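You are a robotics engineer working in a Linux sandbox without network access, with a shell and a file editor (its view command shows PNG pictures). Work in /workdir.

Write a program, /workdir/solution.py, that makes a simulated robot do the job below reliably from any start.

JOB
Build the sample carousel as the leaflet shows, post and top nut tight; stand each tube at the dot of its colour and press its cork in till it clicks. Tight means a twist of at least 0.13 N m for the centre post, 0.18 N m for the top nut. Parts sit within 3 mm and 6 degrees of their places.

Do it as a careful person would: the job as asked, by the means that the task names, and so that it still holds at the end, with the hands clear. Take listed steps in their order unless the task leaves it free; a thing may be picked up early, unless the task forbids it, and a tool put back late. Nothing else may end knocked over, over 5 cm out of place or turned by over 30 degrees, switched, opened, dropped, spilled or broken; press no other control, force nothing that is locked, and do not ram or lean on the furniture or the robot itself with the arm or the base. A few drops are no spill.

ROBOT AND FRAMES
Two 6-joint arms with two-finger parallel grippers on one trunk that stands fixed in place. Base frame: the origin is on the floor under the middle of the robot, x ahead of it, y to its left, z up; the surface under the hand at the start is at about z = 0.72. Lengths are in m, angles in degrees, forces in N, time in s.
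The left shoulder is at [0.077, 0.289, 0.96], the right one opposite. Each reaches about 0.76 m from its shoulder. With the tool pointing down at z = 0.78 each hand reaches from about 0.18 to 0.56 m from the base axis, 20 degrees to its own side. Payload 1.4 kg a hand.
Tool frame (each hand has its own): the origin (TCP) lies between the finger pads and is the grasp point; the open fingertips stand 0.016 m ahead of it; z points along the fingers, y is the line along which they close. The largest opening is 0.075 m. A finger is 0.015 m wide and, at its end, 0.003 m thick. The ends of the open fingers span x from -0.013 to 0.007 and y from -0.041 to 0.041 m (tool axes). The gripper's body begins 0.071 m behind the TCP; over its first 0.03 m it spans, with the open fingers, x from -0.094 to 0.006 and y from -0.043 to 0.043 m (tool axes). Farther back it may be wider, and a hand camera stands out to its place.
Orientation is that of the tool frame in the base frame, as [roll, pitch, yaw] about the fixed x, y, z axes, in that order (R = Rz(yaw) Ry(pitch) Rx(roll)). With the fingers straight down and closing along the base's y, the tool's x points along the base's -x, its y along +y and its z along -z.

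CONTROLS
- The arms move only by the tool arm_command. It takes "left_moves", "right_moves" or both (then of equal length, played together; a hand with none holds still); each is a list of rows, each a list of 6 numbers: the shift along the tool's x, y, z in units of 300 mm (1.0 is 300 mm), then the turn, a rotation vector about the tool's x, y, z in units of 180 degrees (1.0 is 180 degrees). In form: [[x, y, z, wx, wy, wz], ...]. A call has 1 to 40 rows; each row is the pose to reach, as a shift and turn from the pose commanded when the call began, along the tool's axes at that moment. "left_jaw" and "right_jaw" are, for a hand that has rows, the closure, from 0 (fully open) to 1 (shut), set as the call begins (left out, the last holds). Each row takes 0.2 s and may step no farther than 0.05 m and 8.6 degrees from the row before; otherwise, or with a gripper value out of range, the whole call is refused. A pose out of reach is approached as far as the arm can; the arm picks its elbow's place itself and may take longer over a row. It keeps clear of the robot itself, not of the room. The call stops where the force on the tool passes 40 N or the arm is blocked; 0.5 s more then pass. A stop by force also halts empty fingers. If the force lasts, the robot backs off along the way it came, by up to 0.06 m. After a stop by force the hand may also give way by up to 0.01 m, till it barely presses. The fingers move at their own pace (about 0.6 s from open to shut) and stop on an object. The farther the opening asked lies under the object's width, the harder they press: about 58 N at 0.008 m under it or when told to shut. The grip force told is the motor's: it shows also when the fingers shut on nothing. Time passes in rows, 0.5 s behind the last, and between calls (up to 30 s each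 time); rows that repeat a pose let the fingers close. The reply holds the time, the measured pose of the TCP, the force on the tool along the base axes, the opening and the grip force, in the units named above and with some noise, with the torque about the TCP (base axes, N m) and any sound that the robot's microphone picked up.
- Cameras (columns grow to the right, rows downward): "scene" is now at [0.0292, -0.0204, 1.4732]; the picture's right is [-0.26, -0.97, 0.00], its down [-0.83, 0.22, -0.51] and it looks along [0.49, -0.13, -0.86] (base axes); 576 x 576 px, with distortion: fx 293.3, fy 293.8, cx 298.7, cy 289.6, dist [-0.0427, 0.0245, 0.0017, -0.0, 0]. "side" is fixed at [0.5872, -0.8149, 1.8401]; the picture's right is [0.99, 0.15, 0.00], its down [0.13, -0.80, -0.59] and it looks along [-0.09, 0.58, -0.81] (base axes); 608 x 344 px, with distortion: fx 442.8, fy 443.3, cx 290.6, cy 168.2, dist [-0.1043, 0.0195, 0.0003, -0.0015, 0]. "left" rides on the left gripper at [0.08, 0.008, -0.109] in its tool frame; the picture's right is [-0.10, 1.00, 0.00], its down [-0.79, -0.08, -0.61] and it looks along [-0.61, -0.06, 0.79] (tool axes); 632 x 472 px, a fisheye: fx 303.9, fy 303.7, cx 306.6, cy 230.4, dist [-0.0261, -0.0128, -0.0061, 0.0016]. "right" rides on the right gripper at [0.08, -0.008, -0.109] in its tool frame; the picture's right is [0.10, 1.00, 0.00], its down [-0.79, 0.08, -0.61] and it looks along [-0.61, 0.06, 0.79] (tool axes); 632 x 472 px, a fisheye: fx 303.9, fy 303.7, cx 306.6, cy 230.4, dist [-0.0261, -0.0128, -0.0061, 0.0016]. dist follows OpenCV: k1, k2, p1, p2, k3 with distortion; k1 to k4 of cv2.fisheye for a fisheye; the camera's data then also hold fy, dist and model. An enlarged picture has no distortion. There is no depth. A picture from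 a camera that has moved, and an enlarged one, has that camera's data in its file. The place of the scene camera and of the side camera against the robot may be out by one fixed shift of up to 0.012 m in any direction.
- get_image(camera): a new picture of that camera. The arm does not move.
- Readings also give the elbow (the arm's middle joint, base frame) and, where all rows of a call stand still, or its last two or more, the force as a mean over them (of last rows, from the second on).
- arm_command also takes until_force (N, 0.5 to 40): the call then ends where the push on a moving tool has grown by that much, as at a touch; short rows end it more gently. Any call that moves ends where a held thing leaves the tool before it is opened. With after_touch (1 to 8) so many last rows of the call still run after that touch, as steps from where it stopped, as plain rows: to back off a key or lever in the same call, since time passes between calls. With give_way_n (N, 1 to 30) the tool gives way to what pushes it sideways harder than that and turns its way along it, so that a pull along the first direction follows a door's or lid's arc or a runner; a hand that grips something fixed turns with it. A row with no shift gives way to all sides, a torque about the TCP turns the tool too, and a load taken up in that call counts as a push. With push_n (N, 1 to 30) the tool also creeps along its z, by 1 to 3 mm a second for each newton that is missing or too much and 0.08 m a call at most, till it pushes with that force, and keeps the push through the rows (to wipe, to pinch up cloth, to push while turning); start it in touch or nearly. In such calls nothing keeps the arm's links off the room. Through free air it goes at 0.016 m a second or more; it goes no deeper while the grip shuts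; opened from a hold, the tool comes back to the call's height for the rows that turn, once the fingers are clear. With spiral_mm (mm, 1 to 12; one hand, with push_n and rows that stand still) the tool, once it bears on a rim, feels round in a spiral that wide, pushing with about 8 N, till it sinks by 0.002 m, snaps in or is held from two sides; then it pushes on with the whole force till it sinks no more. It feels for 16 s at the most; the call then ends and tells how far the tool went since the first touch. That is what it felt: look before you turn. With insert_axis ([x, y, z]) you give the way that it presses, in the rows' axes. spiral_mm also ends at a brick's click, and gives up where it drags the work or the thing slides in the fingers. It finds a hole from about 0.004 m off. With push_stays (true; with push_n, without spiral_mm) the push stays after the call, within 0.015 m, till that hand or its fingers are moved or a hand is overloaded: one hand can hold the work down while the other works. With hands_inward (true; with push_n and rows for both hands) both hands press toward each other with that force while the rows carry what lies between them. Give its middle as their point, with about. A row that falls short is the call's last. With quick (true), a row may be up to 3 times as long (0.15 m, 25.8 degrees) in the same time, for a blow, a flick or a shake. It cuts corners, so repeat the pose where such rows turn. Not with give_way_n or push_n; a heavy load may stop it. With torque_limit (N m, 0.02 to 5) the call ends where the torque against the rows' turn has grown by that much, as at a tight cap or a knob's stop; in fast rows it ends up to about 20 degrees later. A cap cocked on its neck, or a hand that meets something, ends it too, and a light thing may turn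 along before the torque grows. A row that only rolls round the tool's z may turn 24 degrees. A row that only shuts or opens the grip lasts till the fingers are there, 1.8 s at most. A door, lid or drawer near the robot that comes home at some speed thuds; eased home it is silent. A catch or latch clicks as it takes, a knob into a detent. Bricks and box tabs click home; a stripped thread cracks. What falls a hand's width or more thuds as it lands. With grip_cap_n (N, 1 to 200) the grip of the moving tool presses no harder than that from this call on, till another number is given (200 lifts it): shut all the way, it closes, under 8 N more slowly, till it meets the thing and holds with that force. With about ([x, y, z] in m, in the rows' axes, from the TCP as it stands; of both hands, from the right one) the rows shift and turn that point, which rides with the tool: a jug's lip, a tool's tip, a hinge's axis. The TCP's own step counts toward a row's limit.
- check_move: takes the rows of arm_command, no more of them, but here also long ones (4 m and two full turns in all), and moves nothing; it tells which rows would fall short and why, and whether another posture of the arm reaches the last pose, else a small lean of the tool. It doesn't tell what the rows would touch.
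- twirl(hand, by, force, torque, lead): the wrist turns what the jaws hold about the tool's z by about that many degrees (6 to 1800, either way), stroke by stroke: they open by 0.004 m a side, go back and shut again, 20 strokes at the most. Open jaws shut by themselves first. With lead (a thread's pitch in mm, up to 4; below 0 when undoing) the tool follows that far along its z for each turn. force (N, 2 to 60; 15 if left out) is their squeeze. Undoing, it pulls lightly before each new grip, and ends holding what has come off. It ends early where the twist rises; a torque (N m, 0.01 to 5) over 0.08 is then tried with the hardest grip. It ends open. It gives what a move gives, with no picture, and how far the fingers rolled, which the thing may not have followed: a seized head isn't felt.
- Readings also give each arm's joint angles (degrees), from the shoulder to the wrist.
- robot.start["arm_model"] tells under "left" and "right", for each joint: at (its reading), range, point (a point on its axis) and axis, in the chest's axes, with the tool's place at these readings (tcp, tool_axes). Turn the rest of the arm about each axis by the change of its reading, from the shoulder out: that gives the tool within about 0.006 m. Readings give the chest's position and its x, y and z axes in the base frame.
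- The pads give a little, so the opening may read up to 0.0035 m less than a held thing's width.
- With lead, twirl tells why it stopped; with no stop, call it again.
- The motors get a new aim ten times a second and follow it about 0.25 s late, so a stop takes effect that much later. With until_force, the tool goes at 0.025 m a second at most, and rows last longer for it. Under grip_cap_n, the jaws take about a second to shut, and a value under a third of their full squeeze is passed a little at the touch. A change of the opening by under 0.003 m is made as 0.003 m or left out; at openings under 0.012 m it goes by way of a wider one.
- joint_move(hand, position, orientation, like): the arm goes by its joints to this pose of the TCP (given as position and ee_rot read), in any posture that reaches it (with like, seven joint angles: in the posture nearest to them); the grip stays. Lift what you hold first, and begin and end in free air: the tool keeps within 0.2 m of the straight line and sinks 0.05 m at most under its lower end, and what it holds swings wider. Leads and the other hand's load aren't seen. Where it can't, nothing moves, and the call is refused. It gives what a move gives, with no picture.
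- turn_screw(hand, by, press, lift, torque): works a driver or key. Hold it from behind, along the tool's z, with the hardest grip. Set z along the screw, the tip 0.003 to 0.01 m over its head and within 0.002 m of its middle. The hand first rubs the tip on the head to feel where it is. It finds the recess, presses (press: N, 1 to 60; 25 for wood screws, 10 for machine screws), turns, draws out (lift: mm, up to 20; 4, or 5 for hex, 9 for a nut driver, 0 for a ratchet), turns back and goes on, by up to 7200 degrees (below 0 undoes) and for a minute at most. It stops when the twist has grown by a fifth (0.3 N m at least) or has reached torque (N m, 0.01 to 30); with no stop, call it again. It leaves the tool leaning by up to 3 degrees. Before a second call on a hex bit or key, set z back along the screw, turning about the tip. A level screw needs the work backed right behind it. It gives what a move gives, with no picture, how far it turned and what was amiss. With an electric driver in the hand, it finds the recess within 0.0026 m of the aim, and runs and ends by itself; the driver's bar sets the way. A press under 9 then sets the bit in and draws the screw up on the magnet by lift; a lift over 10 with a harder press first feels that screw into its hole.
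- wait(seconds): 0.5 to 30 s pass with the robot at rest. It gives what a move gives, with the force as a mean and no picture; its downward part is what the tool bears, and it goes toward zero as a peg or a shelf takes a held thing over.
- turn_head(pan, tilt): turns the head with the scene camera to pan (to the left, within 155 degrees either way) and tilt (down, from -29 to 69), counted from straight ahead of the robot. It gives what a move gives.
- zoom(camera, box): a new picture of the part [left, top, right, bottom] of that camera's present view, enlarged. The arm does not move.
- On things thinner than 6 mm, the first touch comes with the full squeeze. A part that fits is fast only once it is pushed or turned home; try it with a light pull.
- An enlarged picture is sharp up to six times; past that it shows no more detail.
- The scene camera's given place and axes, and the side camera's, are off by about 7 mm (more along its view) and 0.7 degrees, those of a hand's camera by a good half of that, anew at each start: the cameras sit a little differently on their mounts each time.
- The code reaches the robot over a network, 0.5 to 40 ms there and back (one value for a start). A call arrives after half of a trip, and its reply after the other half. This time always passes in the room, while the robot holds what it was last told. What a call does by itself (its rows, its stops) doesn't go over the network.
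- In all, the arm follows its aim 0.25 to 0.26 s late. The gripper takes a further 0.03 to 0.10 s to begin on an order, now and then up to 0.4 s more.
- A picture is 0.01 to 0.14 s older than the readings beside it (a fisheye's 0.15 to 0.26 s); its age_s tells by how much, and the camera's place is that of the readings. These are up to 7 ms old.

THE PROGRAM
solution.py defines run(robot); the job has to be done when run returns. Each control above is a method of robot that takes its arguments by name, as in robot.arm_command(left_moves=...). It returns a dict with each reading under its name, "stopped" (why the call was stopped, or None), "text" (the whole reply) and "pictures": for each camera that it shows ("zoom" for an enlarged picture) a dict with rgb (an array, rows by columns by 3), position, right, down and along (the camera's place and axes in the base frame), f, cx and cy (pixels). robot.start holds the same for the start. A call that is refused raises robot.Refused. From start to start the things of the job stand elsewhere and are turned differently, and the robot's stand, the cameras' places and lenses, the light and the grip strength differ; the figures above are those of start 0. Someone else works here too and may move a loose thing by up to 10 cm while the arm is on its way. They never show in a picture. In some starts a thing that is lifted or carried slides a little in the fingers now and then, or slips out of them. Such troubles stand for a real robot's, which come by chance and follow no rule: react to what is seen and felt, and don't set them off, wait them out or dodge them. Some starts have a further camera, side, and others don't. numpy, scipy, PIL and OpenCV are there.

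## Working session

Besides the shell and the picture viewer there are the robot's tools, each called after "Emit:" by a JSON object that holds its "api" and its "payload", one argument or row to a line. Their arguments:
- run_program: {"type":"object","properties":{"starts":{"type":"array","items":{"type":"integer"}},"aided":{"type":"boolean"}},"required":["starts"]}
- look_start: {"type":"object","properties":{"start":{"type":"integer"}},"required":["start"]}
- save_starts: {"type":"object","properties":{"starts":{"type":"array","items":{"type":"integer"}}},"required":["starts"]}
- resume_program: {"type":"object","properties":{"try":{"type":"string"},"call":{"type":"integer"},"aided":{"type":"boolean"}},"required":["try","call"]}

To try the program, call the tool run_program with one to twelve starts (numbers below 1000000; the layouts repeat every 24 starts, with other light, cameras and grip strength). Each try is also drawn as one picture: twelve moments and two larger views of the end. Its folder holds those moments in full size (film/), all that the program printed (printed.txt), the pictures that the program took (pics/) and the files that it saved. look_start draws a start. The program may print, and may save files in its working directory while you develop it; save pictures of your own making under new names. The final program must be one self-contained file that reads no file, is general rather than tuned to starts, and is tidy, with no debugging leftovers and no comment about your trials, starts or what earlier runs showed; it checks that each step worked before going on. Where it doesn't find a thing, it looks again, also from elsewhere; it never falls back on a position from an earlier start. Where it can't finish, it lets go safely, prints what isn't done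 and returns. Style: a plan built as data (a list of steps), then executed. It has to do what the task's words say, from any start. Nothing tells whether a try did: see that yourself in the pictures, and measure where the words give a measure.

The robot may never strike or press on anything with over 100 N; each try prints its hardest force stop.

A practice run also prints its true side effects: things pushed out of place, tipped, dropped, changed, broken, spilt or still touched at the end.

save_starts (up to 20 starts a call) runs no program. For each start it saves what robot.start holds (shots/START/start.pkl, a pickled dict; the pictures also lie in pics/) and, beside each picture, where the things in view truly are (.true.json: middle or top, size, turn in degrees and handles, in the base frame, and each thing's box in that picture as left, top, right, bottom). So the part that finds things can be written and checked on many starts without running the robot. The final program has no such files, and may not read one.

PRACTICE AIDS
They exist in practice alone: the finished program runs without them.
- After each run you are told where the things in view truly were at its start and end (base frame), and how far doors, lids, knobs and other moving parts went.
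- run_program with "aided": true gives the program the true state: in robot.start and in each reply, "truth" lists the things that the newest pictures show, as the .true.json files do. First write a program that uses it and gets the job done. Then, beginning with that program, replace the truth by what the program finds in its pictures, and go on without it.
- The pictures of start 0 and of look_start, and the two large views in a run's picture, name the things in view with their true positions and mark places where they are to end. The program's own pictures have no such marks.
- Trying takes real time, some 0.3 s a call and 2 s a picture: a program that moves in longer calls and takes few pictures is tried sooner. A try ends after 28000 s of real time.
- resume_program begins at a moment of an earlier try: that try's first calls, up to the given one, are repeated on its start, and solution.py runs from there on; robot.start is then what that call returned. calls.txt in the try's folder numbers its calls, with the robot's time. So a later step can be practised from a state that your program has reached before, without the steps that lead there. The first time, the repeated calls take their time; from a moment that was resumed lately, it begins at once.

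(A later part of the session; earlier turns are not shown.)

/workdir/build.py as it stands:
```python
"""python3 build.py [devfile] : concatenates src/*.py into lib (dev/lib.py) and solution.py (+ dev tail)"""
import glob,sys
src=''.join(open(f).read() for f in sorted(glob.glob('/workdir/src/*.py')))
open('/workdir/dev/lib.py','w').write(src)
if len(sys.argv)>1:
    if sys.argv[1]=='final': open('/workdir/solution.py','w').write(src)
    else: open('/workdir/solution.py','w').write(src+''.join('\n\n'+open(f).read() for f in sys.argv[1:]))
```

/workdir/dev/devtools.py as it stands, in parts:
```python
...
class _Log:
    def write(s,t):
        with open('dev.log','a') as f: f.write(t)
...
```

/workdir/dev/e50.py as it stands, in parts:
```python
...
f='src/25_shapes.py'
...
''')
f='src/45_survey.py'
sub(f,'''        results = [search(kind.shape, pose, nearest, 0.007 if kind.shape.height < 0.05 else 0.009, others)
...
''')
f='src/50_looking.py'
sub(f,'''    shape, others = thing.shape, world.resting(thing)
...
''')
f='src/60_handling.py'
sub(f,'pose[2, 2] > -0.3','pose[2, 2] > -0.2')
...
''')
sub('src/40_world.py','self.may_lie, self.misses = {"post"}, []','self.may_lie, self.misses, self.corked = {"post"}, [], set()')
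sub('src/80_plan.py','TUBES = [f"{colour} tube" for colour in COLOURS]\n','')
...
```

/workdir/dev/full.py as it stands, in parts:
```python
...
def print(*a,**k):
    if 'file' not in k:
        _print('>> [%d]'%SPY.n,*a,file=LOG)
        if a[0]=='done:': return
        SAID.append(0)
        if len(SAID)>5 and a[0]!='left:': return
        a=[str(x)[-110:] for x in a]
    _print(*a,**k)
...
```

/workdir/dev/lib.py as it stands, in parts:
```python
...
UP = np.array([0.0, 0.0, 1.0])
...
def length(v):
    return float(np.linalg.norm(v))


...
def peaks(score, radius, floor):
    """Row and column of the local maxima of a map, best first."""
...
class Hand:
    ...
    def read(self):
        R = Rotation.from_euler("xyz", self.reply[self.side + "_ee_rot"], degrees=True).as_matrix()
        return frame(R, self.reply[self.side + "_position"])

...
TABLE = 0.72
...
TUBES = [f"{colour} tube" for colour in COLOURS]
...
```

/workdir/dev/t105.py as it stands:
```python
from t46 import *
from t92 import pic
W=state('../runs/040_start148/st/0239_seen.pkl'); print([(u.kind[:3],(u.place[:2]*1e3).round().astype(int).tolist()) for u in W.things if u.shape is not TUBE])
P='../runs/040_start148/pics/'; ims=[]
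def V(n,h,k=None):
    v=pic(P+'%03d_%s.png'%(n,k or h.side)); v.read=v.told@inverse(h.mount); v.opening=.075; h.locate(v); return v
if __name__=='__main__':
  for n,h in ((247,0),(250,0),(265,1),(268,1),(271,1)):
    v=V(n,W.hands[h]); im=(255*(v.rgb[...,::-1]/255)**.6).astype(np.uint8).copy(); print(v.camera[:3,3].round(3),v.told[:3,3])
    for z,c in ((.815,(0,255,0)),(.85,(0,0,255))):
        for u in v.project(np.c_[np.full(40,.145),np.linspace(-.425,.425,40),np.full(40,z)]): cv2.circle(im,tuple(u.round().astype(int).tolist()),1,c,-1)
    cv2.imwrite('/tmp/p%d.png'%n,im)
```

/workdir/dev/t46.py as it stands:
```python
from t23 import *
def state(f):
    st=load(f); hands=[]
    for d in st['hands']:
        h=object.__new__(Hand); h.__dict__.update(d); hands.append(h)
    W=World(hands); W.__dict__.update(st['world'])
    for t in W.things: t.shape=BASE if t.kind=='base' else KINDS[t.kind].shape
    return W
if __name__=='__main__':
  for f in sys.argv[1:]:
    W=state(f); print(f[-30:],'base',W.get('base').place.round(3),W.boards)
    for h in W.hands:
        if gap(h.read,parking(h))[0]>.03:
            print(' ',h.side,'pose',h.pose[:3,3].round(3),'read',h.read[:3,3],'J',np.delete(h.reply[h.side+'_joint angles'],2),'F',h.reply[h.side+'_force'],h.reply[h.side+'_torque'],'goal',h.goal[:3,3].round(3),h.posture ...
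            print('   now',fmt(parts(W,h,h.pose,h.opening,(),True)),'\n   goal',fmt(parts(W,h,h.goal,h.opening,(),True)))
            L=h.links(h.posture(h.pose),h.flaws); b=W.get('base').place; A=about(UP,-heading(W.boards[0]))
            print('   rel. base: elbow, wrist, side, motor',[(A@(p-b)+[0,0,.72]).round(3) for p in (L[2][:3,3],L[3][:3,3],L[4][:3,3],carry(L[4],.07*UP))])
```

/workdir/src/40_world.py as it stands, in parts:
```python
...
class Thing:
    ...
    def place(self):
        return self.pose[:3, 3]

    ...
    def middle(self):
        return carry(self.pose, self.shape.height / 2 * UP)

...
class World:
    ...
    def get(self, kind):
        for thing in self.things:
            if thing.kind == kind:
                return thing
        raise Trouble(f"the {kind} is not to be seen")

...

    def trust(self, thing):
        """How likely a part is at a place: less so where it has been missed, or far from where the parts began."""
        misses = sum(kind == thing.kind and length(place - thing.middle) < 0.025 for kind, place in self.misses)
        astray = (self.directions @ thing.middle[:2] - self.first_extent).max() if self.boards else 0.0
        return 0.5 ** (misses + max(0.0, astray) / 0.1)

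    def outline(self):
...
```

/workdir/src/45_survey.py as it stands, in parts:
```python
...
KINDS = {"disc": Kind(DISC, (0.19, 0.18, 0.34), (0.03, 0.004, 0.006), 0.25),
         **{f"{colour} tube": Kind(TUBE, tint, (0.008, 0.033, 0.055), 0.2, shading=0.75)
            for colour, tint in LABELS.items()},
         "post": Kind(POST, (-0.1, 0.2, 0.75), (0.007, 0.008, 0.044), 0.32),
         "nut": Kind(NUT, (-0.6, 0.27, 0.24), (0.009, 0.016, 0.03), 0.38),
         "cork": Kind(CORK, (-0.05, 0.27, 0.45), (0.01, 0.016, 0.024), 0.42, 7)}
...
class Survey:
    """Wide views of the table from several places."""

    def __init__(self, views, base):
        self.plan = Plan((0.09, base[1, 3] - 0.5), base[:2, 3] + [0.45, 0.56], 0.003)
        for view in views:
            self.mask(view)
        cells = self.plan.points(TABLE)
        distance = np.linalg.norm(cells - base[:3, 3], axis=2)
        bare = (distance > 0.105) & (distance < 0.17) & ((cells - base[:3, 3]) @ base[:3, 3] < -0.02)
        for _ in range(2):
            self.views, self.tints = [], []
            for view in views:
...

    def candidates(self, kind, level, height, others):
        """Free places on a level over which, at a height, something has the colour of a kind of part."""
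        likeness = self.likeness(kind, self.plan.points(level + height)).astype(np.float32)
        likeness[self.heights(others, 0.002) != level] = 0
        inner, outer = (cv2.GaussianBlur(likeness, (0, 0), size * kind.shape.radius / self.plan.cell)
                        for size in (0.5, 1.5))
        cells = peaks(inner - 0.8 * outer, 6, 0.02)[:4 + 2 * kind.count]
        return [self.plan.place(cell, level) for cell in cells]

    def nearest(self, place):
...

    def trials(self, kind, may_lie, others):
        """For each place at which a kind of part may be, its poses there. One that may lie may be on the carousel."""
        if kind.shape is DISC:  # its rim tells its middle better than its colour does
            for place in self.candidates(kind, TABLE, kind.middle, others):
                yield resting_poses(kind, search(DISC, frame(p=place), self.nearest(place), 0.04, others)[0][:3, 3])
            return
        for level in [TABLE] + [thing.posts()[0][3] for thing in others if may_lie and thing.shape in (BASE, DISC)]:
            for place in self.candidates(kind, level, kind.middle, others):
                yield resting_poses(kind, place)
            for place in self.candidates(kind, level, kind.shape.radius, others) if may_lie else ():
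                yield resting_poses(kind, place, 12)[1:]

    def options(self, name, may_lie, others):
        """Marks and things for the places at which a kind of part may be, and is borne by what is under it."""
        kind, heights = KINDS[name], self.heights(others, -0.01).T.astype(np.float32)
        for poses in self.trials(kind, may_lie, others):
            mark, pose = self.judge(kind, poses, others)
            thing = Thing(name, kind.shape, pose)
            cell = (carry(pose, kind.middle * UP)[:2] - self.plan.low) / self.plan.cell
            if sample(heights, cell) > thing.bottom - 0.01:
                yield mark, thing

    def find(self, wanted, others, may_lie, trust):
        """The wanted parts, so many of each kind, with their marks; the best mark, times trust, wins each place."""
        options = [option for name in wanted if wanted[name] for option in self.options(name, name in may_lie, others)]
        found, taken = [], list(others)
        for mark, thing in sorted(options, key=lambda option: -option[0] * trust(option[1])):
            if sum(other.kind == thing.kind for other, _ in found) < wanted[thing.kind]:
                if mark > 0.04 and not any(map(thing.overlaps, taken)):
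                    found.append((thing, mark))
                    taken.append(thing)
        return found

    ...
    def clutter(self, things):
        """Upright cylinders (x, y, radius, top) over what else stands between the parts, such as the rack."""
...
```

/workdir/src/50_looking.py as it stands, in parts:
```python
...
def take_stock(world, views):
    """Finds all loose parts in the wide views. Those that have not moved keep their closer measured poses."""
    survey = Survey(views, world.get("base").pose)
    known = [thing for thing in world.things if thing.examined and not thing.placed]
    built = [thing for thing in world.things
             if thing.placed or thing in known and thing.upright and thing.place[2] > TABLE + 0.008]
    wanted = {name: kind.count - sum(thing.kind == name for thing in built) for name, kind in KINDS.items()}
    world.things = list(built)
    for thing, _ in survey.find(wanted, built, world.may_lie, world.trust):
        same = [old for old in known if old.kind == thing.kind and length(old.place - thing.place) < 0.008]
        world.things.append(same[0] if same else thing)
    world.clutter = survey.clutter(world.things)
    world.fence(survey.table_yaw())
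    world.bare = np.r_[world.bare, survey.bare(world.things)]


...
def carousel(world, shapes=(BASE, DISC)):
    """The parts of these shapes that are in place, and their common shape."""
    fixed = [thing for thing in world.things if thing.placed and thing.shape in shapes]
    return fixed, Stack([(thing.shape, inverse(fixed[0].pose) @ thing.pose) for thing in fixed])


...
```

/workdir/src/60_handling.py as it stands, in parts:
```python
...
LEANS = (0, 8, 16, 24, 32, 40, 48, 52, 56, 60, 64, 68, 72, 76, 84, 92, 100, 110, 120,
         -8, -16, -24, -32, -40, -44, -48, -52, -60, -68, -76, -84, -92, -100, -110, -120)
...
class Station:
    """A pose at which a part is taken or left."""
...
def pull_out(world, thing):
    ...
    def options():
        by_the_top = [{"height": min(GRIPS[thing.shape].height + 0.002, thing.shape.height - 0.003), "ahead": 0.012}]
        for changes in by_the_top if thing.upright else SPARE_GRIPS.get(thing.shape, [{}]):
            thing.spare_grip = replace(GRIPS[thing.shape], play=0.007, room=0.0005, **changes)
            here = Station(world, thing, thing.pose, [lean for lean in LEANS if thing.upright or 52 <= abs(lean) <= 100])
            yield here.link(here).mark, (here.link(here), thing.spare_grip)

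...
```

```bash
cd /workdir; cat dev/ed.py; python3 - <<'E'
import sys; sys.path.insert(0,'dev')
from ed import *
import re
def rep(f,a,b):
    s=open('src/'+f).read(); assert s.count(a)==1,(f,a,s.count(a)); open('src/'+f,'w').write(s.replace(a,b))
rep('40_world.py','''    def trust(self, thing):
        """How likely a part is at a place: less so where it has been missed, or far from where the parts began."""
        misses = sum(kind == thing.kind and length(place - thing.middle) < 0.025 for kind, place in self.misses)
        astray = (self.directions @ thing.middle[:2] - self.first_extent).max() if self.boards else 0.0
        return 0.5 ** (misses + max(0.0, astray) / 0.1)
''','''    def trust(self, kind, middle):
        """How likely a part is at a place: less so where it was missed, on the rack, or far from where all began."""
        misses = sum(missed == kind and length(place - middle) < 0.025 for missed, place in self.misses)
        on_rack = kind not in TUBES and (np.linalg.norm(self.clutter[:, :2] - middle[:2], axis=1) < 0.02).sum() > 4
        astray = (self.directions @ middle[:2] - self.first_extent).max() if self.boards else 0.0
        return 0.5 ** (misses + on_rack + max(0.0, astray) / 0.1)
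''')
rep('45_survey.py','''    """Wide views of the table from several places."""

    def __init__(self, views, base):
''','''    """Wide views of the table from several places. trust tells how likely a kind of part is at a place."""

    def __init__(self, views, base, trust):
        self.trust = trust
''')
rep('45_survey.py','''    def candidates(self, kind, level, height, others):
        """Free places on a level over which, at a height, something has the colour of a kind of part."""
''','''    def candidates(self, name, level, height, others):
        """Free places on a level over which, at a height, something has the colour of a kind of part."""
        kind = KINDS[name]
''')
rep('45_survey.py','''        cells = peaks(inner - 0.8 * outer, 6, 0.02)[:4 + 2 * kind.count]
        return [self.plan.place(cell, level) for cell in cells]
''','''        scores = inner - 0.8 * outer
        cells = sorted(peaks(scores, 6, 0.02),
                       key=lambda cell: -scores[tuple(cell)] * self.trust(name, self.plan.place(cell, level + height)))
        return [self.plan.place(cell, level) for cell in cells[:4 + 2 * kind.count]]
''')
rep('45_survey.py','''    def trials(self, kind, may_lie, others):
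        """For each place at which a kind of part may be, its poses there. One that may lie may be on the carousel."""
''','''    def trials(self, name, may_lie, others):
        """For each place at which a kind of part may be, its poses there. One that may lie may be on the carousel."""
        kind = KINDS[name]
''')
s=open('src/45_survey.py').read().replace('self.candidates(kind,','self.candidates(name,').replace('self.trials(kind,','self.trials(name,'); open('src/45_survey.py','w').write(s)
rep('45_survey.py','def find(self, wanted, others, may_lie, trust):','def find(self, wanted, others, may_lie):')
rep('45_survey.py','''        found, taken = [], list(others)
        for mark, thing in sorted(options, key=lambda option: -option[0] * trust(option[1])):
''','''        options.sort(key=lambda option: -option[0] * self.trust(option[1].kind, option[1].middle))
        found, taken = [], list(others)
        for mark, thing in options:
''')
rep('50_looking.py','Survey(views, world.get("base").pose)','Survey(views, world.get("base").pose, world.trust)')
rep('50_looking.py','survey.find(wanted, built, world.may_lie, world.trust)','survey.find(wanted, built, world.may_lie)')
rep('60_handling.py','''            here = Station(world, thing, thing.pose, [lean for lean in LEANS if thing.upright or 52 <= abs(lean) <= 100])
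''','''            leans = [lean for lean in LEANS if thing.upright or 52 <= abs(lean) <= 100]
            here = Station(world, thing, thing.pose, leans)
''')
E
grep -n "TUBES *=" src/*.py; grep -n "trust\|Survey(" dev/harness.py dev/common.py dev/full.py dev/t22.py dev/t46.py; python3 build.py; cd dev; cat > t110.py <<'E'
from t105 import *
import glob
fs=sorted(glob.glob(P+'2[0-9][0-9]_left.png')+glob.glob(P+'2[0-9][0-9]_right.png'))
views=[V(int(f.split('/')[-1][:3]),W.hands['right' in f[-10:]]) for f in fs]
S=Survey(views,W.get('base').pose,W.trust); built=[t for t in W.things if t.placed]; K=KINDS['cork']
print(len(W.clutter),W.clutter[:,:2].min(0),W.clutter[:,:2].max(0))
print([(p[:2]*1e3).round().astype(int).tolist()+[round(W.trust('cork',p+.02*UP),2)] for p in S.candidates('cork',TABLE,K.middle,built)])
o=sorted(S.options('cork',False,built),key=lambda o:-o[0]*W.trust('cork',o[1].middle)); print([(round(float(m),2),round(float(W.trust('cork',t.middle)),2),(t.place*1e3).round().astype(int).tolist()) for m,t in o[:14]])
E
python3 t110.py
```

```text
def sub(f,a,b,n=1):
    f='/workdir/'+f; s=open(f).read(); assert s.count(a)>=1,(f,a)
    if n: assert s.count(a)==n,(f,a,s.count(a))
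    open(f,'w').write(s.replace(a,b))
def between(f,a,b,new):
    f='/workdir/'+f; s=open(f).read(); i=s.index(a); j=s.index(b,i) if b else len(s); open(f,'w').write(s[:i]+new+s[j:])
src/70_assembly.py:40:TUBES = [f"{colour} tube" for colour in COLOURS]
[('bas', [454, -19]), ('pos', [454, -18]), ('cor', [297, 9]), ('cor', [296, 100]), ('cor', [223, 0]), ('cor', [354, 74]), ('nut', [302, -82]), ('cor', [472, 235]), ('cor', [434, 187]), ('dis', [143, -221]), ('cor', [685, 197])]
88 [ 0.108  -0.1315] [0.657  0.1655]
[[300, 9, np.float64(1.0)], [357, 72, np.float64(1.0)], [435, 186, np.float64(1.0)], [225, 0, np.float64(1.0)], [474, 234, np.float64(1.0)], [297, 99, np.float64(1.0)], [543, 96, np.float64(1.0)], [687, 186, np.float64(1.0)], [567, 63, np.float64(1.0)], [153, -165, np.float64(1.0)], [165, -222, np.float64(1.0)], [192, -177, np.float64(1.0)], [162, -258, np.float64(0.92)], [621, 180, np.float64(1.0)], [585, 141, np.float64(0.5)], [282, -399, np.float64(0.6)], [153, -75, np.float64(1.0)], [201, -237, np.float64(1.0)]]
[(0.74, 1.0, [297, 9, 722]), (0.71, 1.0, [296, 100, 721]), (0.71, 1.0, [223, 0, 720]), (0.67, 1.0, [354, 74, 720]), (0.64, 1.0, [472, 235, 720]), (0.64, 1.0, [434, 187, 720]), (0.22, 1.0, [149, -74, 721]), (0.19, 1.0, [545, 94, 720]), (0.15, 1.0, [685, 186, 721]), (0.25, 0.5, [564, 70, 722]), (0.2, 0.62, [280, -394, 721]), (0.09, 1.0, [155, -161, 720]), (0.08, 1.0, [198, -230, 720]), (0.07, 0.92, [155, -251, 720])]
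```

```bash
cd /workdir/dev; cat t22.py; cat t102.py; (timeout 500 python3 t22.py $(seq 100 111) > /tmp/a22.txt 2>&1 &  timeout 500 python3 t22.py $(seq 112 123) > /tmp/b22.txt 2>&1; wait); cut -c1-260 /tmp/a22.txt /tmp/b22.txt | tail -60
```

```text
"""planning only: do grips exist for all parts?"""
from devtools import *; from lib import *; import time
def truew(s):
    from t15 import kind
    class R: start=pickle.load(open(f'/workdir/shots/{s}/start.pkl','rb'))
    W=World([Hand(R,k) for k in ('left','right')]); T=true_things(s)
    for t in T:
        k=kind(t); sh=BASE if k=='base' else KINDS[k].shape
        Rm=about(UP,t['yaw']-90)
        if k=='post' and t['tilt']>45:
            Rm=about(UP,t['yaw']+FLIP)@about([0,1,0],90); P=frame(Rm,t['centre']-Rm[:,2]*.0385)
        else: P=frame(Rm,[*t['centre'][:2],t['foot_top_z'][0]])
        W.things.append(Thing(k,sh,P,k=='base'))
    b=W.get('base').place; yaw=-45 if abs(wrap(heading(W.get('disc').place-b)+90))>25 or W.get('orange tube').place[0]>.6 else 0
    rk=np.array([t.place for t in W.things if t.shape is TUBE and t.place[2]>.722])
    u=rk[:,:2]-rk[:,:2].mean(0); yaw=min((0,-45),key=lambda a:np.ptp(np.array([t.place for t in W.things])@toward(a)))
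    cl=[p[:2]+.02*(i*toward(yaw)+j*toward(yaw+90))[:2] for p in rk for i in (-1,0,1) for j in(-1,0,1)]
    W.clutter=np.c_[cl,np.full(len(cl),.014),np.full(len(cl),.752)]; W.fence(yaw)
    g=np.mgrid[0:1:.009,-.7:.8:.009].reshape(2,-1).T; D=ring(1.,0,36)[:,:2]
    W.bare=g[(g@D.T<np.max([D@t.place[:2] for t in W.things],axis=0)).all(1)]
    return W
FLIP=int(os.environ.get('FLIP',0))
def getw(s):
    if s>=100: return truew(s-100)
    W=load(f'w/{s}.pkl')
    for t in W.things: t.shape=BASE if t.kind=='base' else KINDS[t.kind].shape
    for h in W.hands: h.reply=dict(h.reply)
    return W
def at(h,pose):
    r=h.to_read(pose); h.reply[h.side+'_position']=r[:3,3]; h.reply[h.side+'_ee_rot']=Rotation.from_matrix(r[:3,:3]).as_euler('xyz',degrees=True)
def go(W,h,pose,op):
    o=W.other(h); at(o,parking(o)@o.distortion(parking(o)))
    w=W.way(h,pose,op)
    if not w and os.environ.get('WHY'):
        from t23 import parts,fmt
        print('NOWAY',h.side,'load' if h.load else '',h.pose[:3,3].round(3),fmt(parts(W,h,h.pose,op,(),True)),'->',pose[:3,3].round(3),fmt(parts(W,h,pose,op,(),True)))
    at(h,pose); return '' if w else 'NOWAY'
def sim(W,t,seat):
    out=''; lift=seat.catches[0]+.024
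    for i in range(4):
        final=Station(W,t,seat.pose(W),WORKING_LEANS,lift)
        hold,st=next_move(W,t,final)
        if st is None:
            if os.environ.get('WHY'):
                from t23 import why; print('at',t.place.round(3)); why(W,t,top=3); print('seat',seat.pose(W)[:3,3].round(3)); why(W,t,seat.pose(W),top=4)
            return out+'FAIL'
        h=hold.hand; g=GRIPS[t.shape]; P=g.pose(t.pose,hold.azimuth,hold.lean)
        out+=go(W,h,raised(P,t.headroom),g.opening); h.load,h.load_pose=t,inverse(P)@t.pose; at(h,raised(P,.04))
        then=st.hold(h,hold.lean); Q=carrying(h,st.pose,then.azimuth); out+=go(W,h,shifted(Q,(lift if st is final else .03)*UP),g.width); h.load=None
        t.pose=st.pose; at(h,shifted(Q,t.headroom*UP)); out+='%s%d:%d'%(h.side[0],hold.lean,hold.mark)+('' if st is final else '>' if t.upright else '~')
        if st is final: t.placed=True; return out
    return out+'LOOP'
if __name__=='__main__':
  for s in map(int,sys.argv[1:]):
    W=getw(s); t0=time.time(); out=[]
    for h in W.hands: at(h,parking(h))
    steps=PLAN[1:]
    while steps:
        st=next_step(W,steps,dict.fromkeys(steps,0)); steps.remove(st)
        if st.action is make_room:
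            import lib
            def rl(W,t,hold,station): out.append('room %s%d:%d'%(hold.hand.side[0],hold.lean,hold.mark)); t.pose=station.pose
            lib.relay=rl; make_room(W); continue
        k=st.action.keywords
        try:
            if st.action.func is set_in_place: out.append(k['kind'][:3]+' '+sim(W,W.get(k['kind']),SEATS[k['kind']]))
            elif st.action.func is tighten: h,arc=longest_stroke(W,W.get(k['kind'])); out.append('[%s%d %d]'%(h.side[0],round(math.degrees(math.acos(-arc[0][2,2]))),10*len(arc)-10))
            else:
                if not W.loose('cork'): W.things.append(Thing('cork',CORK,spare)); W.loose('cork')
                spare=min(W.loose('cork'),key=lambda t:length(t.place-W.get('base').place)).pose if len(W.loose('cork'))>2 else spare
                c=max([t for t in W.things if t.kind=='cork' and not t.placed],key=lambda t:length(t.place-W.get('base').place)); out.append(sim(W,c,CORK_SEATS[k['tube']]))
        except Trouble as e: out.append('TROUBLE %s'%e)
    print(s,' '.join(out),'behind %d'%heading(W.boards[0]),'%.0fs'%(time.time()-t0),flush=True)
"""planner (with pull_out) under random displacements, on real surveyed worlds; only those that end near the plate"""
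from t46 import *
import glob,lib
k=sys.argv[1]; rng=np.random.default_rng(1); n=0; near=0; t00=time.time()
runs=sorted(glob.glob('../runs/03[345]_start*'))
while time.time()-t00<float(sys.argv[2]):
    r=runs[rng.integers(len(runs))]; fs=sorted(glob.glob(r+'/st/*'+('slide' if k=='disc' else 'press')+'*'))
    if not fs: continue
    f=fs[rng.integers(len(fs))] if k=='cork' else fs[0]
    W=state(f); b=W.get('base').place; back=np.r_[W.boards[0],0]; side=np.cross(UP,back)
    for h in W.hands: h.reply=dict(h.reply); h.load=None; h.snags=[]; at(h,parking(h))
    cs=W.loose(k)
    if not cs: continue
    t=max(cs,key=lambda c:length(c.place-b)); P0=t.pose
    for _ in range(200):
        d=rng.uniform(.05,.1)*toward(rng.uniform(0,360)); t.pose=shifted(P0,d)
        ps=np.array(t.posts()); dep=(ps[:,:2]-b[:2])@back[:2]; lat=(ps[:,:2]-b[:2])@side[:2]
        B=np.c_[ps[:,:2],np.full(len(ps),TABLE+.003),ps[:,2]]
        if W.apart(B,[t]).min()>.006 and (dep+ps[:,2]).max()<.10 and (dep-ps[:,2]).min()>-.2 and lat.min()>-.40 and lat.max()<.45: break
    else: continue
    n+=1
    if t.place[0]>.19: continue
    g=np.mgrid[.09:1:.009,-.7:.8:.009].reshape(2,-1).T; D=ring(1.,0,36)[:,:2]; g=g[(g@D.T<np.max([D@u.place[:2] for u in W.things],axis=0)).all(1)]; W.bare=np.r_[W.bare,g[np.linalg.norm(g-t.place[:2],axis=1)<.1]]
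    near+=1; W.fence(0); where='%s %s at %s'%(k,f[8:25],(t.place[:2]*1e3).round()); P1=t.pose; seat=SEATS[k] if k!='cork' else CORK_SEATS[[u for u in TUBES if u not in W.corked][0]]
    res=sim(W,t,seat)
    if 'FAIL' in res:
        def pick(W,t,hold):
            global res
            h=hold.hand; P=t.grip.pose(t.pose,hold.azimuth,hold.lean); res+=' pull %s%d:%d'%(h.side[0],hold.lean,hold.mark)+go(W,h,raised(P,t.headroom),t.grip.opening); h.load,h.load_pose=t,inverse(P)@t.pose; at(h,raised(P,.04)); h.reply[h.side+'_width']=t.grip.width; return True
        def put(W,h,pose,az):
            global res
            t.pose=pose; at(h,shifted(carrying(h,pose,az),.04*UP)); h.load=None; t.spare_grip=None; res=res.replace('FAIL','')+' to %s '%(pose[:2,3]*1e3).round()+sim(W,t,seat)
        lib.pick,lib.put_down,lib.lift_clear=pick,put,lambda *a:None
        try: pull_out(W,t)
        except Trouble as e: res+=' '+str(e)[:12]
    bad=any(x in res for x in ('FAIL','NOWAY','LOOP'))
    if bad: dump((f,k,cs.index(t),P1),'stress/p_%s_%d.pkl'%(k,n))
    print('BAD' if bad else 'ok ',n,where,res,flush=True)
print(n,'tried',near,'near')
100 pos r-110:8~l-40:9>r24:18 [r8 200] dis r0:14 nut r8:18 [r8 200] pur r56:10>r16:13 pin l40:13 yel l48:15>l40:12 blu r56:10>r24:14 gre r56:9>r16:15 red l68:11>r16:15 ora l68:11>r24:12 l40:11 r32:12 r16:14 r40:12 r24:14 r24:14 l32:12 behind -45 32s
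101 pos r-40:10>l16:16 [l24 160] dis r24:14 nut l16:15 [l24 140] pin l16:15 yel l32:13 pur l32:13 blu l32:13 gre l40:12 red l60:12>l32:10 ora l72:7>l40:13 l32:13 l32:12 r32:12 l24:14 l24:14 l16:14 l16:13 behind -45 19s
102 pos r-48:9>r24:18 [r32 140] dis r24:17 nut r24:18 [r40 140] pur r68:10>r40:11 yel l40:13 pin r24:14 ora l40:6 red l72:10>r24:14 gre l32:13 blu l40:12 r40:12 l32:13 r40:12 r24:14 r24:14 r24:14 r24:13 behind 0 14s
103 pos r-44:9>r24:18 [l24 160] dis r16:16 nut r16:15 [l24 140] yel l24:14 pur l40:12 pin l16:15 ora l40:8 red l32:13 blu l24:14 gre l32:13 l32:13 l32:13 l16:14 r16:14 r16:15 r24:14 l24:14 behind 0 14s
104 pos r-92:8~l-48:9>l16:18 [r8 200] dis r-8:16>r0:11 nut l16:17 [r8 200] pin l16:15 pur l32:13 yel l24:14 blu l32:13 gre l32:13 red l40:12 ora l60:12>r32:10 l24:14 l32:13 r40:12 l16:14 r16:14 r16:14 l24:14 behind -45 27s
105 pos r-52:4>r8:18 [r8 200] dis r-16:17>r0:15 nut r0:15 [r8 200] pur r48:10>r16:13 yel r32:13 pin l40:13 blu r40:7 gre l40:12 red r48:10>r16:15 ora l64:11>r16:12 r16:14 r16:12 r16:14 r40:12 r16:14 r16:15 r16:13 behind -45 33s
106 pos r120:11~l-48:6>l16:17 [r8 200] dis r8:15 nut r8:18 [r8 200] ora l32:12 pur l32:11 yel r16:15 pin l16:15 red l32:13 gre l32:13 blu l32:13 l24:10 l16:14 l32:13 r16:14 r16:14 r16:14 l24:14 behind 0 49s
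107 pos r-68:6~r-48:8>r8:18 [r8 200] dis r8:17 nut r8:18 [r8 200] yel l24:14 pur l32:13 pin l16:15 ora l40:10 gre l24:14 blu l24:14 red l32:13 r32:13 r8:8 l32:13 r16:14 r32:13 r32:13 l40:13 behind 0 51s
108 pos l-48:10>l24:16 [r8 200] dis r0:7 nut r16:18 [r8 200] pur l40:12 yel l24:14 pin l32:14 blu l40:12 gre l68:10>r16:15 ora l68:10>r32:10 red l68:10>r16:15 l32:13 l40:12 l24:14 r40:12 r16:14 r16:14 l24:14 behind -45 29s
109 room l0:10 pos r-44:9>l0:15 [l8 200] dis l16:16 nut l0:15 [l8 200] pin l16:15 yel l16:15 blu l24:14 gre l24:14 pur l24:14 ora l32:13 red l24:14 l24:14 l-24:11>l40:12 l16:12 l0:8 l16:14 l16:14 l16:13 behind 0 27s
110 pos r32:16 [r32 140] dis r24:17 nut r24:18 [r40 140] pur r52:14>r40:11 yel l40:13 pin l32:13 red l68:10>r24:14 ora l40:6 gre l32:13 blu l40:12 r40:13 l32:13 r40:12 r24:14 r24:14 r16:14 r16:13 behind 0 12s
111 pos r92:9~l-48:9>r16:18 [r8 200] dis r8:15 nut r8:18 [r8 200] pur r52:9>r24:13 pin l40:13 ora l72:9>r24:12 blu r40:8 yel l40:13 gre r48:10>r16:15 red l64:7>r16:15 l40:12 r24:12 r16:14 r40:12 r16:14 r16:14 r16:13 behind -45 49s
112 pos r-48:9>r16:18 [r8 200] dis r8:14 nut r16:18 [r8 200] pin l32:13 yel l32:14 pur l40:12 blu l40:12 gre l72:10>r16:15 red l72:10>r16:15 ora l72:10>r32:10 l32:13 l40:12 l24:14 r40:12 r16:14 r16:14 l24:14 behind -45 25s
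113 pos r-48:11>r24:18 [r32 140] dis r24:17 nut r24:18 [r40 140] yel l40:13 pin r32:13 pur l48:13>r40:11 red l24:18>r40:12 gre l32:13 ora l40:6 blu l40:12 r40:13 l32:13 r40:12 r24:14 r24:14 r16:14 r24:13 behind 0 15s
114 pos r-48:9>r16:16 [l24 160] dis r16:16 nut r16:15 [l24 140] pur l40:12 yel l24:14 pin l16:15 ora l40:10 red l32:13 gre l24:14 blu l24:14 l32:13 r32:13 r16:14 l16:14 r16:15 l24:14 r24:14 behind 0 14s
115 pos r24:18 [r32 140] dis r24:17 nut r24:18 [r40 140] yel r24:14 ora l40:6 pin l32:13 pur l64:11>r32:11 red l40:2 gre l32:13 blu l40:12 l40:11 l32:13 r40:12 r24:14 r24:14 r16:14 r16:13 behind 0 12s
116 pos r110:11~l-52:8>l16:18 [l16 160] dis l40:8 nut l16:17 [l24 160] pin l16:15 blu l32:13 yel l32:13 gre l40:13 ora l40:10 red l56:12>r16:15 pur l52:13>r40:10 l32:13 l24:13 r40:12 l16:14 r16:14 l16:14 r24:14 behind -45 44s
117 pos r-92:9~l-40:9>r8:18 [r8 200] dis r0:13 nut r24:18 [r8 200] yel l40:12 pur l60:12>r16:13 pin l40:13 blu r40:10 gre l64:11>l32:14 red l60:13>l40:9 ora l68:10>r24:11 r32:13 r24:12 r16:14 r40:12 r16:14 r16:14 r16:13 behind -45 29s
118 pos r16:16 [r8 200] dis r8:15 nut r8:18 [r8 200] pur r48:10>r16:13 blu r40:2 pin l40:13 yel l40:12 red l68:10>r16:15 gre l64:9>r16:15 ora l72:9>r24:11 r40:12 r24:12 r24:13 r40:12 r16:14 r16:14 r16:13 behind -45 21s
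119 pos r84:10~l-48:9>l24:18 [r8 200] dis r8:13 nut r16:15 [r16 170] pin l24:14 yel l24:14 pur l40:12 blu l40:12 gre l40:11 red l72:10>r16:15 ora l72:10>r32:10 l32:13 l40:12 l24:14 r40:12 r16:14 r16:14 l24:14 behind -45 40s
120 pos l-40:10>r24:18 [r40 140] dis r24:17 nut r24:17 [r40 140] yel l32:13 pur l40:10 pin l24:14 ora l40:8 red l40:6 gre l24:14 blu l32:13 l40:12 r40:12 l32:13 r32:13 l24:14 r16:14 l32:13 behind 0 16s
121 pos r-52:8>r24:18 [r32 140] dis r24:17 nut r32:17 [r40 140] pin r24:14 pur r52:14>r40:11 yel l40:13 ora l40:6 red l72:9>r24:14 gre l32:13 blu l40:12 r40:13 l32:13 r40:12 r24:14 r24:14 r24:14 r24:13 behind 0 28s
122 pos r-48:9>r24:18 [r32 140] dis r24:17 nut r24:18 [r40 140] pur r72:10>r40:11 yel l40:13 pin r32:13 ora l40:6 red l72:10>r24:14 gre l32:13 blu l40:12 r40:12 l32:13 r40:12 r24:14 r24:14 r16:14 r16:13 behind 0 19s
123 pos r-52:5>r8:18 [r8 200] dis r8:16 nut r8:16 [r8 200] pin r24:14 yel l40:12 pur l68:11>r16:13 blu r40:10 gre r52:10>r16:15 red l68:11>r16:15 ora l72:6>r24:11 l40:11 r24:12 r16:14 r40:12 r8:14 r8:14 l32:13 behind -45 30s
```

```bash
cd /workdir; python3 build.py final; awk 'length>120{print FILENAME": "FNR}' solution.py; python3 - <<'E'
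import ast,re,collections
s=open('solution.py').read(); t=ast.parse(s)
names=[n.name for n in ast.walk(t) if isinstance(n,(ast.FunctionDef,ast.ClassDef))]+[x.id for n in t.body if isinstance(n,ast.Assign) for tg in n.targets for x in ast.walk(tg) if isinstance(x,ast.Name)]
for n in set(names):
    if len(re.findall(r'\b'+n+r'\b',s))<2: print('unused',n)
print(len(s.splitlines()))
E
python3 -m pyflakes solution.py 2>&1 | head; python3 -c "import solution"; grep -n "open(\|pickle\|truth" solution.py; cp -r src src_bak16; cp solution.py solution_041.py; diff <(cat solution_036.py) solution.py | grep -c '^[<>]'
```

```text
2314
python3.13: No module named pyflakes
164
```

```bash
cd /workdir; diff -U2 solution_036.py solution.py | cut -c1-140 | head -330
```

```text
--- solution_036.py	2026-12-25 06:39:37.879147320 +0000
+++ solution.py	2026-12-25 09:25:11.370292578 +0000
@@ -254,4 +254,6 @@
 ELBOW_STRAIGHT = math.degrees(math.atan2(FOREARM[2], FOREARM[0]))
 ELBOW_LEAST = 31  # any straighter, and the aim of the sagging arm is out of reach
+SHOULDER_PLATE = np.array([[-0.11, -0.425, 0.775], [0.145, 0.425, 0.85]])
+CLEAR_OF_PLATE = 0.18
 FULL_OPENING = 0.075
 MAX_ROWS = 40
@@ -266,4 +268,8 @@
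 
 
+class NoView(Trouble):
+    """No hand can get a free view of a place."""
+
+
 class Unseen(Trouble):
     """A picture does not show a thing where it was expected."""
@@ -274,4 +280,10 @@
 
 
+def raised(pose, height):
+    """A tool pose so much higher. Near the shoulder plate it also backs away from that, in the fingers' plane."""
+    back = unit(np.cross(pose[:3, 1], UP))
+    return shifted(pose, height * UP + np.sign(back[0]) * back * np.clip(2 * (CLEAR_OF_PLATE - pose[0, 3]), 0, height))
+
+
 class Hand:
     """An arm with its gripper and camera.
@@ -430,6 +442,6 @@
 
     def rise(self, height):
-        """Straight up by a height, or as far as the arm reaches."""
-        poses = [shifted(self.pose, z * UP) for z in np.linspace(0, height, 12)]
+        """Up by a height, or as far as the arm reaches."""
+        poses = [raised(self.pose, z) for z in np.linspace(0, height, 12)]
         reached = [pose for pose in poses if self.slack(self.posture(pose)) > 2]
         for _ in range(3 if reached else 0):
@@ -508,9 +520,4 @@
         return max(r for r, _ in self.profile)
 
-    @property
-    def least_share(self):
-        """The agreement with a picture from which on the part counts as seen; the edges of glass are faint."""
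-        return 0.25 if self.clear_above > self.height else 0.2
-
     def drums(self):
         """(radius, foot, top) of the cylinders that lie within the part."""
@@ -617,6 +624,13 @@
 
 
-def gripper_hides(view, points, margin=0.002):
-    """Which points of the room lie behind the fingers or the body of the hand that took the view."""
+def plate_hides(eye, points):
+    """Which points of the room the shoulder plate may hide from eye."""
+    corners = SHOULDER_PLATE + [[-0.005], [0.005]]
+    ends = np.sort((corners[:, None] - eye) / (np.subtract(points, eye) + 1e-12), axis=0)
+    return ends[0].max(1).clip(0) < ends[1].min(1).clip(None, 1)
+
+
+def robot_hides(view, points, margin=0.002):
+    """Which points of the room lie behind the shoulder plate, or the fingers or body of the hand that took the view."""
     eye = (inverse(view.tool) @ view.camera)[:3, 3]
     rays = unit(carry(inverse(view.tool), points) - eye)
@@ -627,5 +641,6 @@
     finger = (aside > -margin / 2) & (aside < np.interp(z, FINGER_LENGTH, FINGER_THICKNESS) + margin)
     within = (x < FINGER_FRONT + margin) & (x > np.interp(z, FINGER_LENGTH, FINGER_BACK) - margin)
-    return (before & within & (z < FINGER_LENGTH[-1] + margin) & (finger | (z < BODY_FRONT))).any(0)
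+    gripper = before & within & (z < FINGER_LENGTH[-1] + margin) & (finger | (z < BODY_FRONT))
+    return gripper.any(0) | plate_hides(view.camera[:3, 3], points)
 
 
@@ -646,5 +661,5 @@
         keep &= ~other.shape.hides(other.pose, points, eye, 0.0008)
     if view.tool is not None:
-        keep &= ~gripper_hides(view, points)
+        keep &= ~robot_hides(view, points)
     return local[keep], pixels[keep], unit(along[keep, ::-1] * [1, -1])
 
@@ -729,4 +744,6 @@
     The first guess is the likeliest, and wins where another agrees only a little better.
     """
+    if shape is DISC:  # its rim fits however it is turned
+        guesses = guesses + [guesses[0] @ frame(about(UP, yaw)) for yaw in np.linspace(-24, 24, 16)]
     across = view.camera[:3, 3] - guesses[0][:3, 3]
     found = [(*search(shape, guess, [view], radius, others, across), guess) for guess in guesses]
@@ -882,5 +899,4 @@
 # ---------------------------------------------------------------------------
 
-SHOULDER_PLATE = np.array([[-0.11, -0.425, 0.815], [0.145, 0.425, 0.85]])
 BOARDS_BEHIND, BOARDS_TOP = 0.135, 0.995  # the leaflet and a second board lean away behind the base
 OVER_ALL = TABLE + 0.16
@@ -1042,9 +1058,10 @@
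         self.misses.append((thing.kind, thing.middle))
 
-    def trust(self, thing):
-        """How likely a part is at a place: less so where it has been missed, or far from where the parts began."""
-        misses = sum(kind == thing.kind and length(place - thing.middle) < 0.025 for kind, place in self.misses)
-        astray = (self.directions @ thing.middle[:2] - self.first_extent).max() if self.boards else 0.0
-        return 0.5 ** (misses + max(0.0, astray) / 0.1)
+    def trust(self, kind, middle):
+        """How likely a part is at a place: less so where it was missed, on the rack, or far from where all began."""
+        misses = sum(missed == kind and length(place - middle) < 0.025 for missed, place in self.misses)
+        on_rack = kind not in TUBES and (np.linalg.norm(self.clutter[:, :2] - middle[:2], axis=1) < 0.02).sum() > 4
+        astray = (self.directions @ middle[:2] - self.first_extent).max() if self.boards else 0.0
+        return 0.5 ** (misses + on_rack + max(0.0, astray) / 0.1)
 
     def outline(self):
@@ -1178,4 +1195,5 @@
     tint: tuple
     core: tuple  # radius, foot and top of the region that shows this tint
+    least_share: float  # the agreement of its outline with a picture from which on it counts as seen
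     count: int = 1
     spread: float = 0.04
@@ -1201,10 +1219,11 @@
           "purple": (-0.35, 0.3, -0.39), "orange": (-0.5, 0.55, 1.0), "blue": (-0.55, -0.35, -0.66),
           "pink": (-0.2, 0.45, 0.04)}
-KINDS = {"disc": Kind(DISC, (0.19, 0.18, 0.34), (0.03, 0.004, 0.006)),
-         **{f"{colour} tube": Kind(TUBE, tint, (0.008, 0.033, 0.055), shading=0.75) for colour, tint in LABELS.items()},
-         "post": Kind(POST, (-0.1, 0.2, 0.75), (0.007, 0.008, 0.044)),
-         "nut": Kind(NUT, (-0.6, 0.27, 0.24), (0.009, 0.016, 0.03)),
-         "cork": Kind(CORK, (-0.05, 0.27, 0.45), (0.01, 0.016, 0.024), 7)}
-BARE_TABLE = Kind(None, (0, 0.01, 0.02), None, spread=0.1)
+KINDS = {"disc": Kind(DISC, (0.19, 0.18, 0.34), (0.03, 0.004, 0.006), 0.25),
+         **{f"{colour} tube": Kind(TUBE, tint, (0.008, 0.033, 0.055), 0.2, shading=0.75)
+            for colour, tint in LABELS.items()},
+         "post": Kind(POST, (-0.1, 0.2, 0.75), (0.007, 0.008, 0.044), 0.32),
+         "nut": Kind(NUT, (-0.6, 0.27, 0.24), (0.009, 0.016, 0.03), 0.38),
+         "cork": Kind(CORK, (-0.05, 0.27, 0.45), (0.01, 0.016, 0.024), 0.42, 7)}
+BARE_TABLE = Kind(None, (0, 0.01, 0.02), None, None, spread=0.1)
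 
 
@@ -1233,8 +1252,9 @@
 
 class Survey:
-    """Wide views of the table from several places."""
+    """Wide views of the table from several places. trust tells how likely a kind of part is at a place."""
 
-    def __init__(self, views, base):
-        self.plan = Plan(base[:2, 3] - [0.36, 0.5], base[:2, 3] + [0.45, 0.56], 0.003)
+    def __init__(self, views, base, trust):
+        self.trust = trust
+        self.plan = Plan((0.09, base[1, 3] - 0.5), base[:2, 3] + [0.45, 0.56], 0.003)
         for view in views:
             self.mask(view)
@@ -1250,8 +1270,8 @@
     @staticmethod
     def mask(view):
-        """Marks the gripper and the dark corners of the lens as blind."""
+        """Marks the robot and the dark corners of the lens as blind."""
         pixels = np.moveaxis(np.mgrid[2:view.size[0]:4, 2:view.size[1]:4], 0, -1)
         off_centre = np.linalg.norm(pixels - view.centre, axis=2) > 0.97 * view.focal[0]
-        covered = gripper_hides(view, carry(view.camera, view.rays(pixels.reshape(-1, 2))), 0.003)
+        covered = robot_hides(view, carry(view.camera, view.rays(pixels.reshape(-1, 2))), 0.003)
         view.blind = cv2.resize((off_centre | covered.reshape(off_centre.shape)).T.astype(np.float32), tuple(view.size))
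 
@@ -1286,12 +1306,15 @@
         return self.heights(things, margin) > TABLE
 
-    def candidates(self, kind, level, height, others):
+    def candidates(self, name, level, height, others):
         """Free places on a level over which, at a height, something has the colour of a kind of part."""
+        kind = KINDS[name]
         likeness = self.likeness(kind, self.plan.points(level + height)).astype(np.float32)
         likeness[self.heights(others, 0.002) != level] = 0
         inner, outer = (cv2.GaussianBlur(likeness, (0, 0), size * kind.shape.radius / self.plan.cell)
                         for size in (0.5, 1.5))
-        cells = peaks(inner - 0.8 * outer, 6, 0.02)[:4 + 2 * kind.count]
-        return [self.plan.place(cell, level) for cell in cells]
+        scores = inner - 0.8 * outer
+        cells = sorted(peaks(scores, 6, 0.02),
+                       key=lambda cell: -scores[tuple(cell)] * self.trust(name, self.plan.place(cell, level + height)))
+        return [self.plan.place(cell, level) for cell in cells[:4 + 2 * kind.count]]
 
     def nearest(self, place):
@@ -1312,14 +1335,15 @@
         return edges * math.sqrt(self.likeness(kind, carry(pose, kind.core_points())).mean()), pose
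 
-    def trials(self, kind, may_lie, others):
+    def trials(self, name, may_lie, others):
         """For each place at which a kind of part may be, its poses there. One that may lie may be on the carousel."""
+        kind = KINDS[name]
         if kind.shape is DISC:  # its rim tells its middle better than its colour does
-            for place in self.candidates(kind, TABLE, kind.middle, others):
+            for place in self.candidates(name, TABLE, kind.middle, others):
                 yield resting_poses(kind, search(DISC, frame(p=place), self.nearest(place), 0.04, others)[0][:3, 3])
             return
         for level in [TABLE] + [thing.posts()[0][3] for thing in others if may_lie and thing.shape in (BASE, DISC)]:
-            for place in self.candidates(kind, level, kind.middle, others):
+            for place in self.candidates(name, level, kind.middle, others):
                 yield resting_poses(kind, place)
-            for place in self.candidates(kind, level, kind.shape.radius, others) if may_lie else ():
+            for place in self.candidates(name, level, kind.shape.radius, others) if may_lie else ():
                 yield resting_poses(kind, place, 12)[1:]
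 
@@ -1327,5 +1351,5 @@
         """Marks and things for the places at which a kind of part may be, and is borne by what is under it."""
         kind, heights = KINDS[name], self.heights(others, -0.01).T.astype(np.float32)
-        for poses in self.trials(kind, may_lie, others):
+        for poses in self.trials(name, may_lie, others):
             mark, pose = self.judge(kind, poses, others)
             thing = Thing(name, kind.shape, pose)
@@ -1334,9 +1358,10 @@
                 yield mark, thing
 
-    def find(self, wanted, others, may_lie, trust):
+    def find(self, wanted, others, may_lie):
         """The wanted parts, so many of each kind, with their marks; the best mark, times trust, wins each place."""
         options = [option for name in wanted if wanted[name] for option in self.options(name, name in may_lie, others)]
+        options.sort(key=lambda option: -option[0] * self.trust(option[1].kind, option[1].middle))
         found, taken = [], list(others)
-        for mark, thing in sorted(options, key=lambda option: -option[0] * trust(option[1])):
+        for mark, thing in options:
             if sum(other.kind == thing.kind for other, _ in found) < wanted[thing.kind]:
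                 if mark > 0.04 and not any(map(thing.overlaps, taken)):
@@ -1382,9 +1407,10 @@
 LOOKOUTS = ((0.27, 0.26, 1.0, 0, 6), (0.36, 0.26, 1.04, 0, 18), (0.42, 0.21, 1.04, -30, 12),
             (0.42, 0.11, 1.05, 10, 22), (0.31, 0.08, 1.0, 0, 6))
+UNDER_THE_PLATE = ((0.34, 0.04, 0.94, -90, 0), (0.33, 0.17, 0.94, -90, 0), (0.29, 0.3, 0.94, -90, 0))
 
 
-def lookouts(world, hand, aside=0.0):
+def lookouts(world, hand, places=LOOKOUTS, aside=0.0):
     """Takes the hand to each of the lookouts that it can reach, shifted outward by `aside`."""
-    for x, y, z, azimuth, lean in LOOKOUTS:
+    for x, y, z, azimuth, lean in places:
         for more in (0, 4, 8, 12):
             pose = frame(tool_axes(azimuth * hand.sign, lean + more), [x, (y + aside) * hand.sign, z])
@@ -1459,5 +1485,5 @@
 def take_stock(world, views):
     """Finds all loose parts in the wide views. Those that have not moved keep their closer measured poses."""
-    survey = Survey(views, world.get("base").pose)
+    survey = Survey(views, world.get("base").pose, world.trust)
     known = [thing for thing in world.things if thing.examined and not thing.placed]
     built = [thing for thing in world.things
@@ -1465,5 +1491,5 @@
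     wanted = {name: kind.count - sum(thing.kind == name for thing in built) for name, kind in KINDS.items()}
     world.things = list(built)
-    for thing, _ in survey.find(wanted, built, world.may_lie, world.trust):
+    for thing, _ in survey.find(wanted, built, world.may_lie):
         same = [old for old in known if old.kind == thing.kind and length(old.place - thing.place) < 0.008]
         world.things.append(same[0] if same else thing)
@@ -1481,7 +1507,8 @@
     for turns in ((0, -20, 20), (45, 65), (-45, -65)):
         for hand in sorted(world.hands, key=lambda hand: length(hand.root - target)):
-            for lean, turn, distance in itertools.product((15, 0, 30, 45, -15), turns, (0.28, 0.34, 0.4)):
+            for lean, turn, distance in itertools.product((15, 0, 30, 45, -15, -30), turns, (0.28, 0.34, 0.4)):
                 pose = viewpoint(hand, target, tool_axes(hand.bearing(target) + turn, lean), distance, 18)
-                if hand.slack(hand.posture(pose)) > 6 and hand.snagged(pose) < 0.3:
+                hidden = plate_hides(carry(pose, hand.eye[:3, 3]), ring(0.02, 0, 4, target)).any()
+                if not hidden and hand.slack(hand.posture(pose)) > 6 and hand.snagged(pose) < 0.3:
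                     if world.clearance(hand, [pose], FULL_OPENING) > 0.01 and world.way(hand, pose, FULL_OPENING):
                         world.travel(hand, pose, FULL_OPENING)
@@ -1492,5 +1519,5 @@
 def first_sight(hands, look):
     """What look tells for the first of the hands that sees what it looks for."""
-    trouble = Trouble("no hand gets a free view")
+    trouble = NoView("no hand gets a free view")
     for hand in hands:
         try:
@@ -1507,5 +1534,5 @@
         view = hand.look(np.concatenate([shape.hull(guess, radius) for guess in guesses]))
         pose, share = sight(shape, guesses, view, radius, doubt, others)
-        if share > shape.least_share:
+        if share > KINDS[thing.kind].least_share:
             if abs(pose[2, 2]) < 0.5:
                 pose = right_way_round(shape, pose, KINDS[thing.kind].middle, view, doubt, others)
@@ -1522,5 +1549,6 @@
     middle = carry(thing.pose, kind.middle * UP)
     guesses = [thing.pose] + resting_poses(kind, np.r_[middle[:2], thing.bottom], 10)
-    first_sight(itertools.islice(vantages(world, middle), 3), partial(recognise, world, thing, guesses))
+    with suppress(NoView):
+        first_sight(itertools.islice(vantages(world, middle), 3), partial(recognise, world, thing, guesses))
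 
 
@@ -1535,5 +1563,5 @@
     dots = carry(base, ring(DOT_CIRCLE, BASE_TOP, 7))
     pixels = view.project(dots)
-    shown = view.shows(pixels, 4) & ~gripper_hides(view, dots)
+    shown = view.shows(pixels, 4) & ~robot_hides(view, dots)
     for other in others:
         shown &= ~other.shape.hides(other.pose, dots, view.camera[:3, 3], 0.003)
@@ -1559,6 +1587,6 @@
 
 
-def see_carousel(world, hand, radius=0.008):
-    """Measures where the carousel stands, and tells the view."""
+def see_carousel(world, hand, radius=0.008, doubtful=None):
+    """Measures where the carousel stands, not going by the part of a doubtful shape, and tells the view."""
     base = world.get("base")
     built = [thing for thing in world.things if thing.placed]
@@ -1566,10 +1594,10 @@
 
     def match(shapes, yaws, heights, reach):
-        fixed, stack = carousel(world, shapes)
+        fixed, stack = carousel(world, [shape for shape in shapes if shape is not doubtful])
         guesses = [base.pose @ frame(about(UP, yaw), z * UP) for yaw in yaws for z in heights]
         others = in_the_way(world, hand, view, *fixed)
         return sight(stack, guesses, view, reach, lambda _: [0.005] * 3 + [0.004, 0.004, 0.1], others)[::-1]
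 
-    searches = [((BASE, DISC), [0], [0], radius),
+    searches = [((BASE, DISC), (0, -2.5, 2.5), [0], radius),
                 ((BASE, DISC, NUT), (0, -2, 2), (0, -0.002, 0.002, -0.004, 0.004), radius),
                 ((BASE, DISC), range(-24, 25, 4), [0], radius),
@@ -1586,5 +1614,5 @@
     """Finds the carousel and the loose parts anew."""
     world.floor = OVER_ALL
-    views = [hand.look() for hand in world.hands for _ in lookouts(world, hand, aside)]
+    views = [hand.look() for hand in world.hands for _ in lookouts(world, hand, LOOKOUTS + UNDER_THE_PLATE, aside)]
     base = world.get("base")
     move_carousel(world, search(carousel(world)[1], base.pose, views, 0.11)[0])
@@ -1598,5 +1626,5 @@
 
 LEANS = (0, 8, 16, 24, 32, 40, 48, 52, 56, 60, 64, 68, 72, 76, 84, 92, 100, 110, 120,
-         -8, -16, -24, -32, -40, -44, -52, -60, -68, -76, -84, -92, -100, -110, -120)
+         -8, -16, -24, -32, -40, -44, -48, -52, -60, -68, -76, -84, -92, -100, -110, -120)
 WORKING_LEANS = (0, 8, 16, 24, 32, 40)
 GOOD_HOLD = 15
@@ -1645,5 +1673,5 @@
     if pose[2, 2] > -0.2 or hand.slack(hand.joints(pose)) < -5:
         return -math.inf
-    poses = [pose, shifted(pose, max(lift, thing.headroom) * UP)]
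+    poses = [pose, raised(pose, max(lift, thing.headroom))]
     postures = [hand.posture(at) for at in poses]
     slack = min(map(hand.slack, postures))
@@ -1684,5 +1712,5 @@
 def free_spots(world, thing):
     """Places on the bare table with room for the part, the roomiest first."""
-    points = np.c_[world.bare, np.full(len(world.bare), TABLE + 0.02)]
+    points = np.c_[world.bare, np.full(len(world.bare), TABLE + 0.02)][world.bare[:, 0] > CLEAR_OF_PLATE]
```

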